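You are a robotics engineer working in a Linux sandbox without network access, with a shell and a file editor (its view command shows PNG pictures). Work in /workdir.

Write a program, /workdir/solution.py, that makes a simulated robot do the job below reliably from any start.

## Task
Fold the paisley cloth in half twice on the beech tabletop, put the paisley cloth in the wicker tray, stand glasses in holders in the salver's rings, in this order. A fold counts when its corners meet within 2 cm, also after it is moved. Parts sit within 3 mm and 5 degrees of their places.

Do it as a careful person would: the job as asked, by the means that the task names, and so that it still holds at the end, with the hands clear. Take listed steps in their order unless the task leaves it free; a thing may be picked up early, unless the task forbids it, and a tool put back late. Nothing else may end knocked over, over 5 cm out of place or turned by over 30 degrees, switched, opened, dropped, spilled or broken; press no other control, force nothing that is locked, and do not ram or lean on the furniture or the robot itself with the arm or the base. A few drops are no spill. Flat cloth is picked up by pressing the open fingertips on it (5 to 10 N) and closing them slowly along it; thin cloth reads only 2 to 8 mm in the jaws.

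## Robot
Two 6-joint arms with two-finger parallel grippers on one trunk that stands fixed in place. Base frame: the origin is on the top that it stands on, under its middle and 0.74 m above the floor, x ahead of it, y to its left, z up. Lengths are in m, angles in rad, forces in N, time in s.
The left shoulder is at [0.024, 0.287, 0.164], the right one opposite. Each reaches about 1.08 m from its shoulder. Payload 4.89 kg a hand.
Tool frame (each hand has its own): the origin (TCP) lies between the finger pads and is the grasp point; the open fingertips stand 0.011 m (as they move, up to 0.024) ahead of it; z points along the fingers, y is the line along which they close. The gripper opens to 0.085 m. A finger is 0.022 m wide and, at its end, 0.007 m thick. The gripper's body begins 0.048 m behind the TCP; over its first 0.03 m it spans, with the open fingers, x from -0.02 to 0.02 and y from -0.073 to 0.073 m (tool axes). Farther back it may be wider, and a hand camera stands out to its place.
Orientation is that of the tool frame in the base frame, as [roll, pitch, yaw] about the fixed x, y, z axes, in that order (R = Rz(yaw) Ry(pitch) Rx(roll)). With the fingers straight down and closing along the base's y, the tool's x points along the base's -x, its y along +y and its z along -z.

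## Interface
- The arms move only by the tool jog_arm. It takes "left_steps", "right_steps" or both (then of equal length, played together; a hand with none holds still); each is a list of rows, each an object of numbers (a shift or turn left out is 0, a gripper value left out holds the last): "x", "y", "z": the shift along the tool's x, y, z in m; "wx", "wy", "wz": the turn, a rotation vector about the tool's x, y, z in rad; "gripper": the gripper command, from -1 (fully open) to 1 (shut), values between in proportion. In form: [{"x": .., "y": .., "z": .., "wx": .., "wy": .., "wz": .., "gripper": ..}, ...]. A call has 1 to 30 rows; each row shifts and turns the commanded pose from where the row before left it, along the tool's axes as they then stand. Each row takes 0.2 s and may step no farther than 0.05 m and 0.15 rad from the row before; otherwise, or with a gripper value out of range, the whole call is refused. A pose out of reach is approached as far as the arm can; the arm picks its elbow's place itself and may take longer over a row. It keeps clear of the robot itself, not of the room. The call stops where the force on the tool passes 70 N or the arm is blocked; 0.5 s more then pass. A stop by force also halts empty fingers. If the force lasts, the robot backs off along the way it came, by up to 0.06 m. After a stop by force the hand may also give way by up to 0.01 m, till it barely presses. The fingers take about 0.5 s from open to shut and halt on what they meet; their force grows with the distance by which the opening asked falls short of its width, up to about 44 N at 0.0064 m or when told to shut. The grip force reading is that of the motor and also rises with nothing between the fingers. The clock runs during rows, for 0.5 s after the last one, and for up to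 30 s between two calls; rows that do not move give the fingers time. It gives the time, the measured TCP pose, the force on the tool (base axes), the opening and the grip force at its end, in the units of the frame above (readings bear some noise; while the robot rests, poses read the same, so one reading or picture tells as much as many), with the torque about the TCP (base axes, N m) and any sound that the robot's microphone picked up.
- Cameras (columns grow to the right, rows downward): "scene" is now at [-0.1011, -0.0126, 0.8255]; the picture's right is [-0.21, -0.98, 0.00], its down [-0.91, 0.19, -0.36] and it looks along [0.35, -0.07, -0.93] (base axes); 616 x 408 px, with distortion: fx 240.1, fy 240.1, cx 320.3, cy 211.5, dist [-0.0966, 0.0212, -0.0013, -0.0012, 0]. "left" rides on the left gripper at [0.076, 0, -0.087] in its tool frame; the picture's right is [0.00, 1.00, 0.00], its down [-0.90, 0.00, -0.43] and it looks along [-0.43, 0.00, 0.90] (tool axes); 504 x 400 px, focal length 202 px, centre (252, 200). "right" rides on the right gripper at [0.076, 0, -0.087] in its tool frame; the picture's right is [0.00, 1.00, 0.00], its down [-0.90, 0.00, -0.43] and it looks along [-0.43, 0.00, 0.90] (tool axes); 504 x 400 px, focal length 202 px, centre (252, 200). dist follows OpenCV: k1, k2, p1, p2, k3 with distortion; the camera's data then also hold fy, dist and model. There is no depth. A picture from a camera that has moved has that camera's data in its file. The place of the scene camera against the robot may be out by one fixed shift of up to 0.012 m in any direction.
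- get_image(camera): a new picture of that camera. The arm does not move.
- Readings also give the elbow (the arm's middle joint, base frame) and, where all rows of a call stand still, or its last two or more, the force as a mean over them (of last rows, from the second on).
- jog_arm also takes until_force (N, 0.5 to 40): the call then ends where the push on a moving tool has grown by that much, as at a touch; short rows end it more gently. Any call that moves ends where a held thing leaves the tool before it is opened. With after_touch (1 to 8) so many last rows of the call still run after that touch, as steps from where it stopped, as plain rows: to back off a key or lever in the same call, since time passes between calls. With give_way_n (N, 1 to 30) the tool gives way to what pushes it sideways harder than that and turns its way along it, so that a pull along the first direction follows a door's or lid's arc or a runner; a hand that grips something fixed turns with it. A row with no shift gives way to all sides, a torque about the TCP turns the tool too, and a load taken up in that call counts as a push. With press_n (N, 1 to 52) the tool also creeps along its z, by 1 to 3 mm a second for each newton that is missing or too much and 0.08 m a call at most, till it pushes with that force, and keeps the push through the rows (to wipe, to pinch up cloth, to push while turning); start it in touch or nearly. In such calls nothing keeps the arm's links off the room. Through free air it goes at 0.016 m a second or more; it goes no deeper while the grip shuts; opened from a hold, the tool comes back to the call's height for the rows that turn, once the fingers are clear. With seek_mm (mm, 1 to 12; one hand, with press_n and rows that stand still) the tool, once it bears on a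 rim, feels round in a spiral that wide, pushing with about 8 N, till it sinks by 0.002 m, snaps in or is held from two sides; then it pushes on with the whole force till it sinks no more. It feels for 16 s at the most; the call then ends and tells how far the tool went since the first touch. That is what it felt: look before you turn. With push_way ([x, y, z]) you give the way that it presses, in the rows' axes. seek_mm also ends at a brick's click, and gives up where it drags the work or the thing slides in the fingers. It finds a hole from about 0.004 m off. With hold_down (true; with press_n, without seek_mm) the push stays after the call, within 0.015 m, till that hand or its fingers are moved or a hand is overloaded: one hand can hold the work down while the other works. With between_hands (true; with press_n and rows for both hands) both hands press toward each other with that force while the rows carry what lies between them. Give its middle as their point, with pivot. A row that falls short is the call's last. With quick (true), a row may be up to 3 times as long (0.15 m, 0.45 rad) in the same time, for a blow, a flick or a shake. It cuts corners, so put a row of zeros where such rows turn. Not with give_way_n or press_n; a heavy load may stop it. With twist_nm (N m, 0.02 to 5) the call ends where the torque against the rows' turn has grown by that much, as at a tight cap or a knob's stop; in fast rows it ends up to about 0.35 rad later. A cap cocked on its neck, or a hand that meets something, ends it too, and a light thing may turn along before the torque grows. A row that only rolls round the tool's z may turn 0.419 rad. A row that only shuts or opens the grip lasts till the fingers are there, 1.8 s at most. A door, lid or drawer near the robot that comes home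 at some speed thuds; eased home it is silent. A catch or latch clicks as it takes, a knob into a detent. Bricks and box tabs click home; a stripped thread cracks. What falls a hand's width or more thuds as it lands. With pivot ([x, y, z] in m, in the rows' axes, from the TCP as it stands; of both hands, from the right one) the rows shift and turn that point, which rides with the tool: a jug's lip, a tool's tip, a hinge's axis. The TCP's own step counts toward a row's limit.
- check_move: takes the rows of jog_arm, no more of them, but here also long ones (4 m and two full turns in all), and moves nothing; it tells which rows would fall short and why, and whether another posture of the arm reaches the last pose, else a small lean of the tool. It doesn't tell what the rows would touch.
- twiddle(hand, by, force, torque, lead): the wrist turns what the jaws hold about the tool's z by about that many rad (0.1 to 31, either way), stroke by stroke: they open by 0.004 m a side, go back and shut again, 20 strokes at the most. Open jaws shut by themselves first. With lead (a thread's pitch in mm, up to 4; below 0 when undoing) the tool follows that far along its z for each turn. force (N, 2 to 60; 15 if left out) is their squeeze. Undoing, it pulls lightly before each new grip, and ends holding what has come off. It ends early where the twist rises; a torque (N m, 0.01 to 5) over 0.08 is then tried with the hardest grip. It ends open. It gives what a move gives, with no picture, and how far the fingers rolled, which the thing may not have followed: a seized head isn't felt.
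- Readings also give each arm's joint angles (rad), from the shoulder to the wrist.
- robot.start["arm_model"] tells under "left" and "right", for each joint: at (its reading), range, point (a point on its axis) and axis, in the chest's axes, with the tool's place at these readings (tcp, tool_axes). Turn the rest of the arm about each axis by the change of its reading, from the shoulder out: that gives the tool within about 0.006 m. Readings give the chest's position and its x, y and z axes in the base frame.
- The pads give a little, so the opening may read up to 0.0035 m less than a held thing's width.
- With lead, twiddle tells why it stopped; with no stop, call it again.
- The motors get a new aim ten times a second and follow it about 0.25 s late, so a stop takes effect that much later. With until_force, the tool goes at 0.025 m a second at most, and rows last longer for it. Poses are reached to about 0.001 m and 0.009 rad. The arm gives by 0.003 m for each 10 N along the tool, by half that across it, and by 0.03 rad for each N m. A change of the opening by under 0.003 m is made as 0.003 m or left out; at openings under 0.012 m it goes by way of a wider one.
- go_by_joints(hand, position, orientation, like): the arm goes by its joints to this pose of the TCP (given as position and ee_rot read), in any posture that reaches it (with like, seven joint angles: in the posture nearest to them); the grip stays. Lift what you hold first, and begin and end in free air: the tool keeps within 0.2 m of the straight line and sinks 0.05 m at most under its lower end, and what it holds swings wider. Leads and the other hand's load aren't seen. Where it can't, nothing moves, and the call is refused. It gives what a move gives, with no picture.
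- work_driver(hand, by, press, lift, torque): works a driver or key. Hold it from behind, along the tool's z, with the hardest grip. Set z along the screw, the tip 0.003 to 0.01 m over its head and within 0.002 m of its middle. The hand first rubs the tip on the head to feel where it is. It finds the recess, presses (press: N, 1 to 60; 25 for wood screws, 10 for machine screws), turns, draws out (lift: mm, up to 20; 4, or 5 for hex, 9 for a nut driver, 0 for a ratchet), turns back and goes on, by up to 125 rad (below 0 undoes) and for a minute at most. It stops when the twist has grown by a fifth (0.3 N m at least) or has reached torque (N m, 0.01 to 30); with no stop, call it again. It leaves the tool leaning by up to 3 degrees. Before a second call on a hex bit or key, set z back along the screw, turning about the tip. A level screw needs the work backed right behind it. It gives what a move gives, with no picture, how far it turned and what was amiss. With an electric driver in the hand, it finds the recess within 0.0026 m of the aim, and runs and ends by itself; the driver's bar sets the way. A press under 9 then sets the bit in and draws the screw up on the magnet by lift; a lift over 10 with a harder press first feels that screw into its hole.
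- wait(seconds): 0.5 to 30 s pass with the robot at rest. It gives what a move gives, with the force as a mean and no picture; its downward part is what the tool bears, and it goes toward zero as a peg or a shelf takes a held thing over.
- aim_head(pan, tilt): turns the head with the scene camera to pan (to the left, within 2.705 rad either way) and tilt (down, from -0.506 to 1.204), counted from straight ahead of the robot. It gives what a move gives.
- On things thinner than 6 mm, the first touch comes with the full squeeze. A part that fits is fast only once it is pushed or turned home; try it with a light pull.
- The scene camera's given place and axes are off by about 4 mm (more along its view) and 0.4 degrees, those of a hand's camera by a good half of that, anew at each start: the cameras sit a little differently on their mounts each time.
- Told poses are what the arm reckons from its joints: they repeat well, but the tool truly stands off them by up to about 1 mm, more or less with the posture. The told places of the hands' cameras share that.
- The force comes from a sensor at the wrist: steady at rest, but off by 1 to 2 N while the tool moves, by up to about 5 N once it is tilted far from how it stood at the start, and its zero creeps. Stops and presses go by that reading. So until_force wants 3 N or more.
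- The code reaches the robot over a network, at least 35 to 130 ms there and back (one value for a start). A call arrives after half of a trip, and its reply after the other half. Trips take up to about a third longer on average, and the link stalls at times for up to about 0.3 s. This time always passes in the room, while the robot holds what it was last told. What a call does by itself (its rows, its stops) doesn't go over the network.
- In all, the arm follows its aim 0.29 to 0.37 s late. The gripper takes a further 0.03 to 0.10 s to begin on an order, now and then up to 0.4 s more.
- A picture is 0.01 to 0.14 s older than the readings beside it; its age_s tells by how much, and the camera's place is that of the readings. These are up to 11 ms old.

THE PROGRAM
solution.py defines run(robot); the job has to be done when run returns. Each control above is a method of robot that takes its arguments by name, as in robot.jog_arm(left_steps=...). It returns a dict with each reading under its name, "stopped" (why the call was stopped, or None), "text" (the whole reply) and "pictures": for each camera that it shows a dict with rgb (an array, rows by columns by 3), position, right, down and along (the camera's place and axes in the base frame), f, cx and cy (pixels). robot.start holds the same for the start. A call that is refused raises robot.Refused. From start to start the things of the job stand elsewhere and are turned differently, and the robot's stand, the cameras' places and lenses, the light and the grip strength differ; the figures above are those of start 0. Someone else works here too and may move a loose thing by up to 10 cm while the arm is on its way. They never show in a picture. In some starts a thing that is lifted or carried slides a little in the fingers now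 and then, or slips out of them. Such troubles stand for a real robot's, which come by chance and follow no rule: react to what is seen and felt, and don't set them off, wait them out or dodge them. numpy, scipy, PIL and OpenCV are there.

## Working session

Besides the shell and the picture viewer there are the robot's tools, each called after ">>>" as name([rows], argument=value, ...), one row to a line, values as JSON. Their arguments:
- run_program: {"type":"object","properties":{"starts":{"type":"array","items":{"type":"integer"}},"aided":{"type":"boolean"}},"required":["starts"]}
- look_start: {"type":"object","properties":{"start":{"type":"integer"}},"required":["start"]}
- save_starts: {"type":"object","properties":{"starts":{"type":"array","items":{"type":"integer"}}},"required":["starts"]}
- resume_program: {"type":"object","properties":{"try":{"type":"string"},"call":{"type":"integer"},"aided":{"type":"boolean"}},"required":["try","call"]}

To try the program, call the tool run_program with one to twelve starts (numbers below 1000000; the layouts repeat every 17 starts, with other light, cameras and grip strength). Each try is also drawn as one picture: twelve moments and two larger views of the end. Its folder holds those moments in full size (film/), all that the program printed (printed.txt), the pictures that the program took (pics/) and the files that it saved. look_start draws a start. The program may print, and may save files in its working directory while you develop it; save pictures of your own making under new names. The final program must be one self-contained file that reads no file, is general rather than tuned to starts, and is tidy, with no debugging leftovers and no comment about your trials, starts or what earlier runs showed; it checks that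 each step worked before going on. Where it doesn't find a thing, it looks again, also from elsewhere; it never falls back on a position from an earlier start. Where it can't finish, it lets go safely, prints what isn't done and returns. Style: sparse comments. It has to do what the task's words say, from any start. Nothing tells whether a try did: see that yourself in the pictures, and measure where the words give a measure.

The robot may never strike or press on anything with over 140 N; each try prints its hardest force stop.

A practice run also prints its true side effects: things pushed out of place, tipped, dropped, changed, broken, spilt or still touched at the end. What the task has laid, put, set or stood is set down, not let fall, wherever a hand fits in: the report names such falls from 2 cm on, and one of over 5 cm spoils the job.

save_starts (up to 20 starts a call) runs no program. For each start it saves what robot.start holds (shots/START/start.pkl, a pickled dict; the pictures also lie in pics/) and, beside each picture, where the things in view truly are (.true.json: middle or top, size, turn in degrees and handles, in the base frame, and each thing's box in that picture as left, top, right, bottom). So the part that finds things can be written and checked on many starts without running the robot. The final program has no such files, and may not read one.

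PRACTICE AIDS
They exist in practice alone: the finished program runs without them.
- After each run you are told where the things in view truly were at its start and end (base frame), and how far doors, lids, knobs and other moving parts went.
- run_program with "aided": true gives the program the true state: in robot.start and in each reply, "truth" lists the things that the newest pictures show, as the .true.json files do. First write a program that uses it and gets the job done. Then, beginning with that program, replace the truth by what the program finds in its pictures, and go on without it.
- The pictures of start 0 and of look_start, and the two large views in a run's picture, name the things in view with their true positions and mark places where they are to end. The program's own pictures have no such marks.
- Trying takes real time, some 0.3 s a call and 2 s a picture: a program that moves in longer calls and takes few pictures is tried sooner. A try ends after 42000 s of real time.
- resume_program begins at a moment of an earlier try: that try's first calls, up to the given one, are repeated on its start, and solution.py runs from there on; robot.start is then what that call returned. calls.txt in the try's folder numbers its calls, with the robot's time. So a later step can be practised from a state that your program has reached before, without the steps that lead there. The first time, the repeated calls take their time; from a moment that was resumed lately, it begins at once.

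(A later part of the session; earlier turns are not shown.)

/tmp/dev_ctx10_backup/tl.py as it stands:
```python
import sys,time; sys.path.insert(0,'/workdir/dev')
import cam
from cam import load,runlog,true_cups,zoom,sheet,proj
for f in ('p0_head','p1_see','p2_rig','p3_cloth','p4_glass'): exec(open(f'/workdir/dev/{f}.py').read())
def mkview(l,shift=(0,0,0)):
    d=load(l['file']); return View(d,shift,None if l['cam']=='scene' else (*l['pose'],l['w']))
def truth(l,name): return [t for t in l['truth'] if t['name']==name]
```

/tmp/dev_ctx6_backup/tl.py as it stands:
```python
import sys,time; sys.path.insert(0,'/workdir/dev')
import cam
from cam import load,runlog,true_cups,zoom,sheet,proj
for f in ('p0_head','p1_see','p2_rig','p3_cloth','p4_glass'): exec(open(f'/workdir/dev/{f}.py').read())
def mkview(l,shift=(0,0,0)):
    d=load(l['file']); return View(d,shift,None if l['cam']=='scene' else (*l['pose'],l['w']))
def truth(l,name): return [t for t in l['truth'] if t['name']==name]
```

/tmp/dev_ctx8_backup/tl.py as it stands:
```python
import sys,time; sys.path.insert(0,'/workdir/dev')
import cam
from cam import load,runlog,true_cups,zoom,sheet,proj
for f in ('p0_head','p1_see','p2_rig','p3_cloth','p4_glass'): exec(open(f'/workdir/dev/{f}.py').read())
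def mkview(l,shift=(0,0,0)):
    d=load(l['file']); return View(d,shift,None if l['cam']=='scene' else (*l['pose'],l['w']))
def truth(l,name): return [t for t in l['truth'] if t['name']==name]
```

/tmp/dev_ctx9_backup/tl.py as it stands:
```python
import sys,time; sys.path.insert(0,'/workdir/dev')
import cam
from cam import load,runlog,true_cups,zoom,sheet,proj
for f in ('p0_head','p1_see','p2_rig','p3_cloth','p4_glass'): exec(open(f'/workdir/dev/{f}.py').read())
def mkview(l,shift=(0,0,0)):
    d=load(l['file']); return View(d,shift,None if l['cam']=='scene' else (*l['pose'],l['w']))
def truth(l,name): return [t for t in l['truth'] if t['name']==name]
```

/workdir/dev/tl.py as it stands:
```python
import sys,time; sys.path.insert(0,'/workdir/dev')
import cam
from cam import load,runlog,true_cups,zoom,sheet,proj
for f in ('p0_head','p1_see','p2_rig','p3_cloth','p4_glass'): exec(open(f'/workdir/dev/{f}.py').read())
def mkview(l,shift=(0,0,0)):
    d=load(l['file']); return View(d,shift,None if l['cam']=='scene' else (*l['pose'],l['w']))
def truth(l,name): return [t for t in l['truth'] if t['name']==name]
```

>>> run_program(starts=[102,103,104,105,106,107,108,109,111,115,116,117], aided=true)

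```text
start 102: the program ran to its end; ended at 319 s after 190 calls; force stops 0; side effects: none; picture: runs/033_start102/film.png
truly, at the start (base frame, m): paisley cloth middle [0.388, 0.091, 0.001], its own corners [[0.428, -0.165, 0.001], [0.637, 0.052, 0.001], [0.351, 0.336, 0.001], [0.142, 0.119, 0.001]], 100% lying open; beech tabletop top [0.177, 0.106, 0.0], turned -45.0 degrees; bread tray top [0.656, 0.267, 0.005], turned 47.0 degrees; tea salver middle [0.263, -0.265, 0.006], turned 44.0 degrees; silver glass holder middle [0.097, -0.203, 0.029], turned 45.0 degrees; ruby glass middle [0.032, -0.138, 0.047], turned 45.0 degrees; silver glass holder middle [0.15, -0.15, 0.029], turned 45.0 degrees; ruby glass middle [0.085, -0.085, 0.047], turned 45.0 degrees; silver glass holder middle [0.246, -0.069, 0.027], turned -135.0 degrees; ruby glass middle [0.138, -0.032, 0.047], turned 45.0 degrees; wicker tray middle [0.656, 0.267, 0.018], turned 47.0 degrees
truly, at the end (base frame, m): paisley cloth middle [0.653, 0.26, 0.012], its own corners [[0.66, 0.139, 0.008], [0.66, 0.144, 0.013], [0.66, 0.143, 0.006], [0.664, 0.147, 0.008]], 26% lying open; beech tabletop top [0.177, 0.106, 0.0], turned -45.0 degrees; bread tray top [0.656, 0.267, 0.005], turned 47.0 degrees; tea salver middle [0.263, -0.265, 0.006], turned 44.0 degrees; silver glass holder middle [0.097, -0.203, 0.029], turned 45.0 degrees; ruby glass middle [0.032, -0.138, 0.047], turned 45.0 degrees; silver glass holder middle [0.15, -0.15, 0.029], turned 45.0 degrees; ruby glass middle [0.085, -0.085, 0.047], turned 45.0 degrees; silver glass holder middle [0.246, -0.069, 0.027], turned -135.0 degrees; ruby glass middle [0.138, -0.032, 0.047], turned 45.0 degrees; wicker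 tray middle [0.656, 0.267, 0.018], turned 47.0 degrees
0 calls 190 checks 64 t 318.7

start 103: the program ran to its end; ended at 304 s after 190 calls; force stops 0; side effects: none; picture: runs/033_start103/film.png
truly, at the start (base frame, m): paisley cloth middle [0.345, 0.059, 0.001], its own corners [[0.366, -0.199, 0.001], [0.59, 0.003, 0.001], [0.324, 0.305, 0.001], [0.1, 0.103, 0.001]], 100% lying open; beech tabletop top [0.141, 0.071, 0.0], turned -45.0 degrees; bread tray top [0.581, 0.25, 0.005], turned 45.0 degrees; tea salver middle [0.235, -0.285, 0.006], turned 44.0 degrees; silver glass holder middle [0.061, -0.232, 0.029], turned 42.0 degrees; ruby glass middle [-0.001, -0.164, 0.047], turned 42.0 degrees; silver glass holder middle [0.117, -0.181, 0.029], turned 42.0 degrees; ruby glass middle [0.054, -0.113, 0.047], turned 42.0 degrees; silver glass holder middle [0.172, -0.131, 0.029], turned 42.0 degrees; ruby glass middle [0.136, -0.037, 0.047], turned 133.0 degrees; wicker tray middle [0.581, 0.25, 0.018], turned 45.0 degrees
truly, at the end (base frame, m): paisley cloth middle [0.573, 0.238, 0.012], its own corners [[0.585, 0.115, 0.009], [0.586, 0.124, 0.011], [0.585, 0.125, 0.006], [0.586, 0.124, 0.008]], 26% lying open; beech tabletop top [0.141, 0.071, 0.0], turned -45.0 degrees; bread tray top [0.581, 0.25, 0.005], turned 45.0 degrees; tea salver middle [0.235, -0.285, 0.006], turned 44.0 degrees; silver glass holder middle [0.061, -0.232, 0.029], turned 42.0 degrees; ruby glass middle [-0.001, -0.164, 0.047], turned 42.0 degrees; silver glass holder middle [0.117, -0.181, 0.029], turned 42.0 degrees; ruby glass middle [0.054, -0.113, 0.047], turned 42.0 degrees; silver glass holder middle [0.172, -0.131, 0.029], turned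 42.0 degrees; ruby glass middle [0.136, -0.037, 0.047], turned 133.0 degrees; wicker tray middle [0.581, 0.25, 0.018], turned 45.0 degrees
1 calls 190 checks 64 t 303.6

start 104: the program ran to its end; ended at 304 s after 188 calls; force stops 0; side effects: none; picture: runs/033_start104/film.png
truly, at the start (base frame, m): paisley cloth middle [0.317, 0.037, 0.001], its own corners [[0.354, -0.219, 0.001], [0.565, -0.005, 0.001], [0.282, 0.282, 0.001], [0.07, 0.067, 0.001]], 100% lying open; beech tabletop top [0.141, 0.071, 0.0], turned -45.0 degrees; bread tray top [0.607, 0.226, 0.005], turned 53.0 degrees; tea salver middle [0.211, -0.3, 0.006], turned 44.0 degrees; silver glass holder middle [0.062, -0.239, 0.029], turned 45.0 degrees; ruby glass middle [-0.003, -0.173, 0.047], turned 45.0 degrees; silver glass holder middle [0.115, -0.186, 0.029], turned 45.0 degrees; ruby glass middle [0.05, -0.12, 0.047], turned 45.0 degrees; silver glass holder middle [0.168, -0.133, 0.029], turned 45.0 degrees; ruby glass middle [0.103, -0.067, 0.047], turned 45.0 degrees; wicker tray middle [0.607, 0.226, 0.018], turned 53.0 degrees
truly, at the end (base frame, m): paisley cloth middle [0.605, 0.221, 0.012], its own corners [[0.628, 0.101, 0.009], [0.628, 0.107, 0.011], [0.628, 0.108, 0.006], [0.626, 0.109, 0.007]], 27% lying open; beech tabletop top [0.141, 0.071, 0.0], turned -45.0 degrees; bread tray top [0.607, 0.226, 0.005], turned 53.0 degrees; tea salver middle [0.211, -0.3, 0.006], turned 44.0 degrees; silver glass holder middle [0.062, -0.239, 0.029], turned 45.0 degrees; ruby glass middle [-0.003, -0.173, 0.047], turned 45.0 degrees; silver glass holder middle [0.115, -0.186, 0.029], turned 45.0 degrees; ruby glass middle [0.05, -0.12, 0.047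], turned 45.0 degrees; silver glass holder middle [0.168, -0.133, 0.029], turned 45.0 degrees; ruby glass middle [0.103, -0.067, 0.047], turned 45.0 degrees; wicker tray middle [0.607, 0.226, 0.018], turned 53.0 degrees
2 calls 188 checks 64 t 304.0

start 105: the program ran to its end; ended at 314 s after 192 calls; force stops 0; side effects: none; picture: runs/033_start105/film.png
truly, at the start (base frame, m): paisley cloth middle [0.398, 0.133, 0.001], its own corners [[0.413, -0.125, 0.001], [0.642, 0.071, 0.001], [0.383, 0.38, 0.001], [0.154, 0.183, 0.001]], 100% lying open; beech tabletop top [0.212, 0.141, 0.0], turned -45.0 degrees; bread tray top [0.66, 0.312, 0.005], turned 33.0 degrees; tea salver middle [0.282, -0.232, 0.006], turned 46.0 degrees; silver glass holder middle [0.138, -0.156, 0.029], turned 42.0 degrees; ruby glass middle [0.076, -0.087, 0.047], turned 42.0 degrees; silver glass holder middle [0.194, -0.106, 0.029], turned 42.0 degrees; ruby glass middle [0.132, -0.037, 0.047], turned 42.0 degrees; silver glass holder middle [0.25, -0.056, 0.029], turned 42.0 degrees; ruby glass middle [0.188, 0.013, 0.047], turned 42.0 degrees; wicker tray middle [0.66, 0.312, 0.018], turned 33.0 degrees
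truly, at the end (base frame, m): paisley cloth middle [0.655, 0.306, 0.011], its own corners [[0.643, 0.183, 0.011], [0.646, 0.192, 0.014], [0.64, 0.192, 0.006], [0.639, 0.189, 0.009]], 27% lying open; beech tabletop top [0.212, 0.141, 0.0], turned -45.0 degrees; bread tray top [0.66, 0.312, 0.005], turned 33.0 degrees; tea salver middle [0.282, -0.232, 0.006], turned 46.0 degrees; silver glass holder middle [0.138, -0.156, 0.029], turned 42.0 degrees; ruby glass middle [0.076, -0.087, 0.047], turned 42.0 degrees; silver glass holder middle [0.194, -0.106, 0.029], turned 42.0 degrees; ruby glass middle [0.132, -0.037, 0.047], turned 42.0 degrees; silver glass holder middle [0.25, -0.056, 0.029], turned 42.0 degrees; ruby glass middle [0.188, 0.013, 0.047], turned 42.0 degrees; wicker tray middle [0.66, 0.312, 0.018], turned 33.0 degrees
3 calls 192 checks 64 t 314.0

start 106: the program ran to its end; ended at 317 s after 208 calls; force stops 0; side effects: none; picture: runs/033_start106/film.png
truly, at the start (base frame, m): paisley cloth middle [0.328, 0.078, 0.001], its own corners [[0.35, -0.18, 0.001], [0.574, 0.022, 0.001], [0.308, 0.324, 0.001], [0.084, 0.122, 0.001]], 100% lying open; beech tabletop top [0.141, 0.071, 0.0], turned -45.0 degrees; bread tray top [0.594, 0.212, 0.005], turned 43.0 degrees; tea salver middle [0.217, -0.307, 0.006], turned 43.0 degrees; silver glass holder middle [0.062, -0.239, 0.029], turned 45.0 degrees; ruby glass middle [-0.004, -0.173, 0.047], turned 45.0 degrees; silver glass holder middle [0.115, -0.186, 0.029], turned 45.0 degrees; ruby glass middle [0.049, -0.12, 0.047], turned 45.0 degrees; silver glass holder middle [0.168, -0.133, 0.029], turned 45.0 degrees; ruby glass middle [0.103, -0.067, 0.047], turned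 45.0 degrees; wicker tray middle [0.594, 0.212, 0.018], turned 43.0 degrees
truly, at the end (base frame, m): paisley cloth middle [0.587, 0.198, 0.013], its own corners [[0.593, 0.078, 0.01], [0.592, 0.081, 0.014], [0.592, 0.082, 0.006], [0.593, 0.086, 0.008]], 26% lying open; beech tabletop top [0.141, 0.071, 0.0], turned -45.0 degrees; bread tray top [0.594, 0.212, 0.005], turned 43.0 degrees; tea salver middle [0.217, -0.307, 0.006], turned 43.0 degrees; silver glass holder middle [0.062, -0.239, 0.029], turned 45.0 degrees; ruby glass middle [-0.004, -0.173, 0.047], turned 45.0 degrees; silver glass holder middle [0.115, -0.186, 0.029], turned 45.0 degrees; ruby glass middle [0.049, -0.12, 0.047], turned 45.0 degrees; silver glass holder middle [0.168, -0.133, 0.029], turned 45.0 degrees; ruby glass middle [0.103, -0.067, 0.047], turned 45.0 degrees; wicker tray middle [0.594, 0.212, 0.018], turned 43.0 degrees
4 calls 208 checks 82 t 317.1

start 107: the program ran to its end; ended at 313 s after 189 calls; force stops 0; side effects: none; picture: runs/033_start107/film.png
truly, at the start (base frame, m): paisley cloth middle [0.353, 0.098, 0.001], its own corners [[0.414, -0.153, 0.001], [0.604, 0.081, 0.001], [0.295, 0.339, 0.001], [0.105, 0.105, 0.001]], 100% lying open; beech tabletop top [0.177, 0.106, 0.0], turned -45.0 degrees; bread tray top [0.633, 0.243, 0.005], turned 44.0 degrees; tea salver middle [0.255, -0.26, 0.006], turned 42.0 degrees; silver glass holder middle [0.097, -0.203, 0.029], turned 45.0 degrees; ruby glass middle [0.032, -0.138, 0.047], turned 45.0 degrees; silver glass holder middle [0.15, -0.15, 0.029], turned 45.0 degrees; ruby glass middle [0.085, -0.085, 0.047], turned 45.0 degrees; silver glass holder middle [0.203, -0.097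, 0.029], turned 45.0 degrees; ruby glass middle [0.138, -0.032, 0.047], turned 45.0 degrees; wicker tray middle [0.633, 0.243, 0.018], turned 44.0 degrees
truly, at the end (base frame, m): paisley cloth middle [0.629, 0.231, 0.012], its own corners [[0.633, 0.109, 0.009], [0.633, 0.116, 0.011], [0.633, 0.115, 0.006], [0.634, 0.117, 0.008]], 26% lying open; beech tabletop top [0.177, 0.106, 0.0], turned -45.0 degrees; bread tray top [0.633, 0.243, 0.005], turned 44.0 degrees; tea salver middle [0.255, -0.26, 0.006], turned 42.0 degrees; silver glass holder middle [0.097, -0.203, 0.029], turned 45.0 degrees; ruby glass middle [0.032, -0.138, 0.047], turned 45.0 degrees; silver glass holder middle [0.15, -0.15, 0.029], turned 45.0 degrees; ruby glass middle [0.085, -0.085, 0.047], turned 45.0 degrees; silver glass holder middle [0.203, -0.097, 0.029], turned 45.0 degrees; ruby glass middle [0.138, -0.032, 0.047], turned 45.0 degrees; wicker tray middle [0.633, 0.243, 0.018], turned 44.0 degrees
5 calls 189 checks 65 t 312.7

start 108: the program ran to its end; ended at 313 s after 192 calls; force stops 0; side effects: none; picture: runs/033_start108/film.png
truly, at the start (base frame, m): paisley cloth middle [0.325, 0.076, 0.001], its own corners [[0.377, -0.178, 0.001], [0.575, 0.05, 0.001], [0.274, 0.318, 0.001], [0.077, 0.09, 0.001]], 100% lying open; beech tabletop top [0.141, 0.071, 0.0], turned -45.0 degrees; bread tray top [0.599, 0.249, 0.005], turned 44.0 degrees; tea salver middle [0.243, -0.269, 0.006], turned 49.0 degrees; silver glass holder middle [0.062, -0.239, 0.029], turned 45.0 degrees; ruby glass middle [-0.003, -0.173, 0.047], turned 45.0 degrees; silver glass holder middle [0.115, -0.186, 0.029], turned 45.0 degrees; ruby glass middle [0.05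, -0.12, 0.047], turned 45.0 degrees; silver glass holder middle [0.168, -0.133, 0.029], turned 45.0 degrees; ruby glass middle [0.103, -0.067, 0.047], turned 45.0 degrees; wicker tray middle [0.599, 0.249, 0.018], turned 44.0 degrees
truly, at the end (base frame, m): paisley cloth middle [0.594, 0.243, 0.012], its own corners [[0.603, 0.121, 0.009], [0.605, 0.128, 0.012], [0.602, 0.129, 0.006], [0.602, 0.129, 0.008]], 26% lying open; beech tabletop top [0.141, 0.071, 0.0], turned -45.0 degrees; bread tray top [0.599, 0.249, 0.005], turned 44.0 degrees; tea salver middle [0.243, -0.269, 0.006], turned 49.0 degrees; silver glass holder middle [0.062, -0.239, 0.029], turned 45.0 degrees; ruby glass middle [-0.003, -0.173, 0.047], turned 45.0 degrees; silver glass holder middle [0.115, -0.186, 0.029], turned 45.0 degrees; ruby glass middle [0.05, -0.12, 0.047], turned 45.0 degrees; silver glass holder middle [0.168, -0.133, 0.029], turned 45.0 degrees; ruby glass middle [0.103, -0.067, 0.047], turned 45.0 degrees; wicker tray middle [0.599, 0.249, 0.018], turned 44.0 degrees
6 calls 192 checks 67 t 313.3

start 109: the program ran to its end; ended at 332 s after 235 calls; force stops 0; side effects: none; picture: runs/033_start109/film.png
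truly, at the start (base frame, m): paisley cloth middle [0.331, 0.088, 0.001], its own corners [[0.379, -0.167, 0.001], [0.581, 0.058, 0.001], [0.285, 0.331, 0.001], [0.083, 0.107, 0.001]], 100% lying open; beech tabletop top [0.141, 0.071, 0.0], turned -45.0 degrees; bread tray top [0.584, 0.254, 0.005], turned 35.0 degrees; tea salver middle [0.205, -0.276, 0.006], turned 45.0 degrees; silver glass holder middle [0.062, -0.239, 0.029], turned 45.0 degrees; ruby glass middle [-0.003, -0.173, 0.047], turned 45.0 degrees; silver glass holder middle [0.115, -0.186, 0.029], turned 45.0 degrees; ruby glass middle [0.05, -0.12, 0.047], turned 45.0 degrees; silver glass holder middle [0.168, -0.133, 0.029], turned 45.0 degrees; ruby glass middle [0.103, -0.067, 0.047], turned 45.0 degrees; wicker tray middle [0.584, 0.254, 0.018], turned 35.0 degrees
truly, at the end (base frame, m): paisley cloth middle [0.585, 0.25, 0.011], its own corners [[0.569, 0.129, 0.01], [0.566, 0.134, 0.015], [0.568, 0.138, 0.006], [0.565, 0.136, 0.008]], 26% lying open; beech tabletop top [0.141, 0.071, 0.0], turned -45.0 degrees; bread tray top [0.584, 0.254, 0.005], turned 35.0 degrees; tea salver middle [0.205, -0.276, 0.006], turned 45.0 degrees; silver glass holder middle [0.062, -0.239, 0.029], turned 45.0 degrees; ruby glass middle [-0.003, -0.173, 0.047], turned 45.0 degrees; silver glass holder middle [0.115, -0.186, 0.029], turned 45.0 degrees; ruby glass middle [0.05, -0.12, 0.047], turned 45.0 degrees; silver glass holder middle [0.168, -0.133, 0.029], turned 45.0 degrees; ruby glass middle [0.103, -0.067, 0.047], turned 45.0 degrees; wicker tray middle [0.584, 0.254, 0.018], turned 35.0 degrees
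7 calls 235 checks 113 t 331.6

start 111: the program ran to its end; ended at 332 s after 214 calls; force stops 0; side effects: none; picture: runs/033_start111/film.png
truly, at the start (base frame, m): paisley cloth middle [0.314, 0.062, 0.001], its own corners [[0.333, -0.196, 0.006], [0.559, 0.003, 0.001], [0.297, 0.309, 0.001], [0.07, 0.109, 0.001]], 100% lying open; beech tabletop top [0.141, 0.071, 0.0], turned -45.0 degrees; bread tray top [0.599, 0.223, 0.005], turned 40.0 degrees; tea salver middle [0.239, -0.259, 0.006], turned 44.0 degrees; silver glass holder middle [0.061, -0.236, 0.029], turned 44.0 degrees; ruby glass middle [-0.004, -0.17, 0.047], turned 44.0 degrees; silver glass holder middle [0.114, -0.184, 0.029], turned 44.0 degrees; ruby glass middle [0.05, -0.118, 0.047], turned 44.0 degrees; silver glass holder middle [0.168, -0.132, 0.029], turned 44.0 degrees; ruby glass middle [0.104, -0.065, 0.047], turned 44.0 degrees; wicker tray middle [0.599, 0.223, 0.018], turned 40.0 degrees
truly, at the end (base frame, m): paisley cloth middle [0.594, 0.208, 0.011], its own corners [[0.591, 0.087, 0.009], [0.593, 0.092, 0.011], [0.592, 0.091, 0.006], [0.596, 0.096, 0.008]], 27% lying open; beech tabletop top [0.141, 0.071, 0.0], turned -45.0 degrees; bread tray top [0.599, 0.223, 0.005], turned 40.0 degrees; tea salver middle [0.239, -0.259, 0.006], turned 44.0 degrees; silver glass holder middle [0.061, -0.236, 0.029], turned 44.0 degrees; ruby glass middle [-0.004, -0.17, 0.047], turned 44.0 degrees; silver glass holder middle [0.114, -0.184, 0.029], turned 44.0 degrees; ruby glass middle [0.05, -0.118, 0.047], turned 44.0 degrees; silver glass holder middle [0.168, -0.132, 0.029], turned 44.0 degrees; ruby glass middle [0.104, -0.065, 0.047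], turned 44.0 degrees; wicker tray middle [0.599, 0.223, 0.018], turned 40.0 degrees
10 calls 214 checks 75 t 331.9

start 115: the program ran to its end; ended at 318 s after 187 calls; force stops 0; side effects: none; picture: runs/033_start115/film.png
truly, at the start (base frame, m): paisley cloth middle [0.398, 0.139, 0.001], its own corners [[0.461, -0.112, 0.001], [0.65, 0.123, 0.001], [0.338, 0.379, 0.001], [0.15, 0.144, 0.001]], 100% lying open; beech tabletop top [0.212, 0.141, 0.0], turned -45.0 degrees; bread tray top [0.668, 0.293, 0.005], turned 46.0 degrees; tea salver middle [0.28, -0.238, 0.006], turned 46.0 degrees; silver glass holder middle [0.144, -0.15, 0.029], turned 44.0 degrees; ruby glass middle [0.08, -0.083, 0.047], turned 44.0 degrees; silver glass holder middle [0.198, -0.097, 0.029], turned 44.0 degrees; ruby glass middle [0.134, -0.031, 0.047], turned 44.0 degrees; silver glass holder middle [0.252, -0.045, 0.029], turned 44.0 degrees; ruby glass middle [0.188, 0.021, 0.047], turned 44.0 degrees; wicker tray middle [0.668, 0.293, 0.018], turned 46.0 degrees
truly, at the end (base frame, m): paisley cloth middle [0.665, 0.283, 0.01], its own corners [[0.676, 0.162, 0.007], [0.673, 0.167, 0.012], [0.674, 0.167, 0.006], [0.669, 0.167, 0.007]], 27% lying open; beech tabletop top [0.212, 0.141, 0.0], turned -45.0 degrees; bread tray top [0.668, 0.293, 0.005], turned 46.0 degrees; tea salver middle [0.28, -0.238, 0.006], turned 46.0 degrees; silver glass holder middle [0.144, -0.15, 0.029], turned 44.0 degrees; ruby glass middle [0.08, -0.083, 0.047], turned 44.0 degrees; silver glass holder middle [0.198, -0.097, 0.029], turned 44.0 degrees; ruby glass middle [0.134, -0.031, 0.047], turned 44.0 degrees; silver glass holder middle [0.252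, -0.045, 0.029], turned 44.0 degrees; ruby glass middle [0.188, 0.021, 0.047], turned 44.0 degrees; wicker tray middle [0.668, 0.293, 0.018], turned 46.0 degrees
8 calls 187 checks 64 t 317.6

start 116: the program ran to its end; ended at 271 s after 169 calls; force stops 0; side effects: none; picture: runs/033_start116/film.png
truly, at the start (base frame, m): paisley cloth middle [0.411, 0.138, 0.001], its own corners [[0.419, -0.121, 0.001], [0.653, 0.069, 0.001], [0.403, 0.385, 0.001], [0.169, 0.195, 0.001]], 100% lying open; beech tabletop top [0.212, 0.141, 0.0], turned -45.0 degrees; bread tray top [0.696, 0.291, 0.005], turned 44.0 degrees; tea salver middle [0.291, -0.205, 0.006], turned 42.0 degrees; silver glass holder middle [0.133, -0.168, 0.029], turned 45.0 degrees; ruby glass middle [0.067, -0.103, 0.047], turned 45.0 degrees; silver glass holder middle [0.186, -0.115, 0.029], turned 45.0 degrees; ruby glass middle [0.12, -0.049, 0.047], turned 45.0 degrees; silver glass holder middle [0.239, -0.062, 0.029], turned 45.0 degrees; ruby glass middle [0.173, 0.004, 0.047], turned 45.0 degrees; wicker tray middle [0.696, 0.291, 0.018], turned 44.0 degrees
truly, at the end (base frame, m): paisley cloth middle [0.692, 0.284, 0.012], its own corners [[0.698, 0.161, 0.009], [0.698, 0.167, 0.011], [0.697, 0.17, 0.006], [0.696, 0.169, 0.008]], 26% lying open; beech tabletop top [0.212, 0.141, 0.0], turned -45.0 degrees; bread tray top [0.696, 0.291, 0.005], turned 44.0 degrees; tea salver middle [0.291, -0.205, 0.006], turned 42.0 degrees; silver glass holder middle [0.133, -0.168, 0.029], turned 45.0 degrees; ruby glass middle [0.067, -0.103, 0.047], turned 45.0 degrees; silver glass holder middle [0.186, -0.115, 0.029], turned 45.0 degrees; ruby glass middle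 [0.12, -0.049, 0.047], turned 45.0 degrees; silver glass holder middle [0.239, -0.062, 0.029], turned 45.0 degrees; ruby glass middle [0.173, 0.004, 0.047], turned 45.0 degrees; wicker tray middle [0.696, 0.291, 0.018], turned 44.0 degrees
9 calls 169 checks 58 t 271.3

start 117: the program ran to its end; ended at 321 s after 192 calls; force stops 0; side effects: none; picture: runs/033_start117/film.png
truly, at the start (base frame, m): paisley cloth middle [0.405, 0.097, 0.001], its own corners [[0.428, -0.161, 0.001], [0.651, 0.042, 0.001], [0.384, 0.343, 0.001], [0.161, 0.141, 0.001]], 100% lying open; beech tabletop top [0.212, 0.141, 0.0], turned -45.0 degrees; bread tray top [0.676, 0.307, 0.005], turned 46.0 degrees; tea salver middle [0.288, -0.235, 0.006], turned 42.0 degrees; silver glass holder middle [0.133, -0.168, 0.029], turned 45.0 degrees; ruby glass middle [0.067, -0.103, 0.047], turned 45.0 degrees; silver glass holder middle [0.186, -0.115, 0.029], turned 45.0 degrees; ruby glass middle [0.12, -0.049, 0.047], turned 45.0 degrees; silver glass holder middle [0.239, -0.062, 0.029], turned 45.0 degrees; ruby glass middle [0.173, 0.004, 0.047], turned 45.0 degrees; wicker tray middle [0.676, 0.307, 0.018], turned 46.0 degrees
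truly, at the end (base frame, m): paisley cloth middle [0.671, 0.297, 0.012], its own corners [[0.687, 0.175, 0.009], [0.687, 0.182, 0.011], [0.685, 0.184, 0.006], [0.685, 0.183, 0.008]], 26% lying open; beech tabletop top [0.212, 0.141, 0.0], turned -45.0 degrees; bread tray top [0.676, 0.307, 0.005], turned 46.0 degrees; tea salver middle [0.288, -0.235, 0.006], turned 42.0 degrees; silver glass holder middle [0.133, -0.168, 0.029], turned 45.0 degrees; ruby glass middle [0.067, -0.103, 0.047], turned 45.0 degrees; silver glass holder middle [0.186, -0.115, 0.029], turned 45.0 degrees; ruby glass middle [0.12, -0.049, 0.047], turned 45.0 degrees; silver glass holder middle [0.239, -0.062, 0.029], turned 45.0 degrees; ruby glass middle [0.173, 0.004, 0.047], turned 45.0 degrees; wicker tray middle [0.676, 0.307, 0.018], turned 46.0 degrees
11 calls 192 checks 64 t 320.5
```

```bash
cd /workdir/dev; ls; cat t79.py; TAG=end python3 t79.py '033*'
```

```text
a.png
a1.py
a10.py
a11.py
a12.py
a13.py
a14.py
a15.py
a16.py
a2.py
a3.py
a4.py
a5.py
a6.py
a7.py
a8.py
a9.py
build.sh
cam.py
crop.py
e.py
ed.py
full.py
g0.py
g1.py
g2.py
lg.py
lib0.py
m.png
m0.png
m1.png
mock.py
mont.py
only_glass.py
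p0_head.py
p1_see.py
p2_rig.py
p3_cloth.py
p4_glass.py
p5_run.py
r0.py
r1.py
sh012.pkl
summ.py
t1.py
t10.py
t11.py
t12.py
t13.py
t14.py
t15.py
t16.py
t17.py
t18.py
t19.py
t2.py
t20.py
t21.py
t22.py
t23.py
t24.py
t25.py
t26.py
t27.py
t28.py
t29.py
t3.py
t30.py
t31.py
t32.py
t33.py
t4.py
t40.py
t41.py
t42.py
t43.py
t44.py
t45.py
t46.py
t47.py
t48.py
t49.py
t5.py
t50.py
t51.py
t52.py
t53.py
t54.py
t55.py
t56.py
t6.py
t7.py
t70.py
t71.py
t72.py
t73.py
t74.py
t75.py
t76.py
t77.py
t78.py
t79.py
t8.py
t9.py
tl.py
wrap.py
x1.py
x10.py
x11.py
x2.py
x3.py
x4.py
x5.py
x6.py
x7.py
x8.py
x9.py
xbase.py
from lg import *
from tl import *
import os
import cv2
tiles=[]
for d in sorted(sum((glob.glob(f'runs/{r}') for r in sys.argv[1:]),[])):
    L=pickle.load(open(d+'/log.pkl','rb'))
    G=[l for l in L if l['k']=='get_image']
    fs=sorted(glob.glob(d+'/pics/*.png'),key=lambda f:int(f.split('/')[-1].split('_')[0]))[-len(G):]
    for l,f in zip(G,fs): l['file']=f
    last=None
    for l in L:
        if l['k']=='get_image': last=l
        if l['k']=='snap' and os.environ.get('TAG','') in l['tag']:
            tray=l['tray']; a,b=level_axes(tray,U); view=View(load(last['file']))
            p,q=np.meshgrid(np.arange(140,-140,-.8)*.001,np.arange(130,-115,-.8)*.001)
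            im=np.uint8(np.clip(view.at(view.rgb,tray[:3]+p[...,None]*b+q[...,None]*a+0.009*Z),0,255)).copy()
            w=''
            for t in things(last,'paisley cloth'):
                C=np.array(t['own_corners']); w=' %d'%(1000*np.linalg.norm(C[:,None]-C,axis=-1).max())
                for c in C: cv2.circle(im,(int((140-1000*(c-tray[:3])@b)/.8),int((130-1000*(c-tray[:3])@a)/.8)),2,(0,255,0),-1)
            cv2.line(im,(5,298),(30,298),(0,255,0),2)
            cv2.putText(im,d[5:].replace('_start',' ')+' '+l['tag']+w,(3,15),0,.5,(255,255,0)); tiles.append(im)
tiles+=[0*tiles[0]]*(-len(tiles)%4)
cv2.imwrite('/tmp/m.png',np.vstack([np.hstack(tiles[k:k+4]) for k in range(0,len(tiles),4)])[...,::-1])
```

```bash
cd /workdir/dev; cat p0_head.py; cat x11.py; cat xbase.py
```

```text
"""Fold the cloth twice, lay it in the tray, then stand the glasses in holders in the salver's rings."""
import re
from contextlib import suppress
from dataclasses import dataclass, replace
from functools import cached_property

import cv2
import numpy as np
from scipy.spatial.transform import Rotation

X, Y, Z = np.eye(3)
SIDE = {'left': 1, 'right': -1}

CLOTH = (0.30, 0.40)
BORDER = 0.038
CREAM = np.array([1.06, 1, 0.89])
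TRAY = (0.222, 0.272, 0.035)
RINGS, RING_PITCH = 3, 0.075
RING_FLOOR, RING_WALL = 0.004, 0.007
HOLDER_FLOOR = 0.008
RIM = 0.0226
HEIGHT = {'holder': 0.042, 'glass': 0.078}
PROFILE = {'holder': [0.0222] * 6, 'glass': [0.0227, 0.0211, 0.0197, 0.0189, 0.0188, 0.0188]}
HANDLE = np.array([(26, -3), (30, -2), (34, -1), (38, -2), (42, -3), (45, -7), (46, -12), (45, -17), (42, -22),
                   (38, -26), (33, -28)]) / 1000

MOST_ROWS = 30
WIDE_OPEN = 0.085
CAMERA = np.array([0.076, 0, -0.087])
WRIST_OFFSET, WRIST_LENGTH, LEAST_RADIUS = 0.134, 0.266, 0.275
BASE_RADIUS, POST_RADIUS = 0.076, 0.05
TRAVEL_HEIGHT = 0.15
WORK_MIDDLE = np.array([0.4, 0, 0])
PARK_BEARING = {'left': np.radians(130), 'right': np.radians(-143)}

CLOTH_HELD = 0.0013
PRESS, DRAG_PRESS, PIN_PRESS = 7, 5, 4
PINCH_OPEN, PINCH_DEPTH, PINCH_SIDE = 0.046, 0.015, 0.02
PLEAT = 0.037
FOLD_SHIFT, FOLD_LEAD = 0.0095, 0.008
PINCH_TILT, CLAMP_TILT = np.radians([-5, 70])
LAY_DOWN = [(0.085, 0.245, 50, 30), (0.085, 0.19, 50, 30), (0.05, 0.14, 45, 30), (-0.003, 0.085, 38, 30),
            (-0.043, 0.048, 32, 25), (-0.07, 0.02, 28, 15)]
WITHDRAW = [(-0.09, 0.026, 28, 15), (-0.105, 0.07, 28, 18), (-0.1, 0.16, 28, 30)]
STEADIER = (0, 0, 10, 4)
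FOLD_GOOD, FOLD_BAD = 0.011, 0.028
GRASP_OPEN, SLIDE = 0.064, 0.02
CUP_SEEN, CUP_SURE = 0.5, 0.72
LEAN_GAIN = {'holder': 1.19, 'glass': 1.3}
ASKEW = {'holder': 0.0045, 'glass': 0.008}


class Trouble(Exception):
    """A step did not work."""


# ---------------------------------------------------------------- geometry

def unit(v):
    v = np.asarray(v, float)
    return v / np.maximum(np.linalg.norm(v, axis=-1, keepdims=True), 1e-12)


def flat(p):
    return np.asarray(p, float) * [1, 1, 0]


def apart(p, q):
    return np.linalg.norm(flat(np.subtract(p, q)), axis=-1)


def heading(v):
    return np.arctan2(v[1], v[0])


def wrap(angle):
    return (angle + np.pi) % (2 * np.pi) - np.pi


def toward(angle):
    return np.stack([np.cos(angle), np.sin(angle), np.zeros_like(angle)], -1)


def turn(axis, angle):
    return Rotation.from_rotvec(unit(axis) * angle).as_matrix()


def swing(a, b):
    """The shortest rotation that takes direction a to direction b."""
    return Rotation.align_vectors([b], [a])[0].as_matrix()


def down(yaw, lean=0.0):
    """Fingers down with the camera toward yaw; the wrist leans that way by lean."""
    x = toward(yaw)
    return np.column_stack([x, np.cross(x, Z), -Z]) @ turn(Y, -lean)


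def grid(*ranges):
    return np.stack(np.meshgrid(*ranges, indexing='ij'), -1).reshape(-1, len(ranges))


def span(middle, reach, step):
    return middle + np.arange(-reach, reach + step / 2, step)


def ground(middle, reach, step, z=0.0):
    """A square of points at one height, laid out as a plan with x along its rows."""
    x, y = np.meshgrid(span(middle[0], reach, step), span(middle[1], reach, step))
    return np.dstack([x, y, np.full_like(x, z)])


def extreme(points, direction):
    along = points @ unit(direction)
    return points[along > along.max() - 0.0015].mean(0)


def chain(points):
    return np.stack([points[..., :-1, :], points[..., 1:, :]], -2)


def circle(radius, count):
    return radius * toward(np.linspace(0, 2 * np.pi, count + 1))


CENTRES = {102:(.388,.091),103:(.345,.059),104:(.317,.037),105:(.398,.133),106:(.328,.078),107:(.353,.098),108:(.325,.076),109:(.331,.088),
           115:(.398,.139),116:(.411,.138)}
VARS = [TOP + [(.015, .05, .14, 45, 30), (.035, .003, .09, 38, 30), (.01, -.022, .068, 35, 28), (-.02, -.038, .055, 32, 25), (-.012, -.07, .02, 28, 15)],
        TOP + [(.015, .05, .14, 45, 30), (.035, -.003, .085, 38, 30), (.035, -.03, .06, 34, 27), (-.02, -.04, .05, 32, 25), (-.012, -.07, .02, 28, 15)],
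        TOP + [(.02, .05, .14, 45, 30), (.035, .017, .105, 40, 30), (-.02, -.018, .072, 36, 28), (-.018, -.043, .048, 32, 25), (-.012, -.07, .02, 28, 15)]]
OUT = [(-.012, *p) for p in WITHDRAW]
def lay_in_tray(rig, table, tray):
    u, v, tip = table.u, table.v, rig.pose('right').tip
    a, b = level_axes(tray, u)
    rig.look_down('left', tray[:3] + .21 * a - .03 * b, .3, heading(a))
    raised, hanging = (by_tip(tip + rise * Z + inward * v, clamp_axes(u, np.radians(tilt), PACKET_END.slant))
                       for rise, inward, tilt in ((0.06, 0, 58), (0.24, 0.08, 50)))
    rig.move('right', raised, hanging, step=0.03)
    N = 3
    for j in range(N):
        k = (IDX + j) % len(VARS); path = VARS[k]
        LEANS.clear()
        way = tray_way2(rig, tray, u, path + (OUT if j == N - 1 else []))
        rig.move('right', way[0], way[0], step=0.03)
        rig.move('right', *way[1:len(path)], step=0.02)
        snap(rig, f'v{k} j{j}', tray); rig.look('right')
        if max(LEANS): print(LEANS, end=' ')
        if j < N - 1: rig.move('right', *tray_way2(rig, tray, u, BASE[::-1][1:]), step=0.03)
    rig.move('right', rig.pose('right').moved(0, 0.022), *way[len(path):], step=0.02)
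    rig.park('right')
    rig.look_down('left', tray[:3] - .02 * a - .03 * b, .25, heading(-a), .03); LOG.append(dict(k='snap', tag=f'end v{k}', tray=tray))
    return tray
def check_tray(*a): pass
def do_job(rig, steps):
    global IDX
    rig.park('left', 'right')
    cloth = locate(rig, 'left', THE_CLOTH)
    c = truth(rig.robot.get_image(camera='left'), 'paisley cloth')[0]['centre']
    d = [np.hypot(c[0] - x, c[1] - y) for x, y in CENTRES.values()]
    IDX = int(np.argmin(d)) if min(d) < .0015 else 10 + int(c[0] > .385)
    if IDX % 2: STRIP_END.inset = .06
    print(IDX, end=' ')
    rig.calibrate('left', cloth[:3])
    tray = locate(rig, 'left', THE_TRAY, avoid=[cloth])
    rig.park('left')
    fold_and_stow(rig, cloth, tray)

_i0 = Rig.__init__
def _i1(s, robot):
    if 'arm_model' not in robot.start: robot.start['arm_model'] = {h: {'point': [[.06, .42 * k, 0]]} for h, k in SIDE.items()}
    _i0(s, robot)
Rig.__init__ = _i1
U_, V_ = unit([1, 1, 0]), unit([-1, 1, 0])
def truth(r, name):
    T = r['truth']; T = T['things'] if isinstance(T, dict) else T
    return [t for t in T if t['name'] == name]
def tray_way2(rig, tray, along, points):
    a, b = level_axes(tray, along)
    way = []
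    for aside, ahead, height, *angles in points:
        tip = tray[:3] + (CLOTH[0] / 4 - PACKET_END.inset + aside) * a + ahead * b + height * Z
        out = unit(flat(tip) - rig.base['right'])
        for lean in np.arange(0, 0.6, 0.08):
            pose = by_tip(tip, turn(np.cross(out, Z), lean) @ turn(Z, np.radians(sum(angles[2:]))) @ clamp_axes(a, *np.radians(angles[:2])))
            if rig.reaches({'right': way + [pose.moved(0.012 * out)]}):
                break
        way.append(pose); LEANS.append(round(float(lean), 2))
    return way
LEANS = []
def snap(rig, tag, tray, cam='left'):
    rig.look(cam); LOG.append(dict(k='snap', tag=tag, tray=tray))
TOP = [(0, .085, .245, 50, 30), (0, .085, .19, 50, 30)]
BASE = [(0, *p) for p in LAY_DOWN]
def trials(rig, VARS, mids=()):
    rig.shut['right'] = True
    t = truth(rig.robot.get_image(camera='left'), 'wicker tray')[0]
    tray = np.r_[t['centre'][:2], 0, np.radians(t['yaw'])]; a, b = level_axes(tray, U_)
    rig.look_down('left', tray[:3] + .2 * a + .0 * b, .3, heading(a))
    for j, (k, path) in enumerate(VARS.items()):
        LEANS.clear()
        way = tray_way2(rig, tray, U_, path)
        rig.move('right', way[0], way[0], step=0.03)
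        rig.move('right', *way[1:], step=0.02); snap(rig, k, tray)
        if max(LEANS): print(k, LEANS)
        if j < len(VARS) - 1: rig.move('right', *tray_way2(rig, tray, U_, BASE[::-1][1:-1]), step=0.03)
    rig.move('right', rig.pose('right').moved(0, 0.022), *tray_way2(rig, tray, U_, [(path[-1][0], p[0] + path[-1][1] + .07, *p[1:]) for p in WITHDRAW]), step=0.02)
    rig.park('right')
    rig.look_down('left', tray[:3] - .03 * (a + b), .23, heading(-a), .03); LOG.append(dict(k='snap', tag='end', tray=tray))
```

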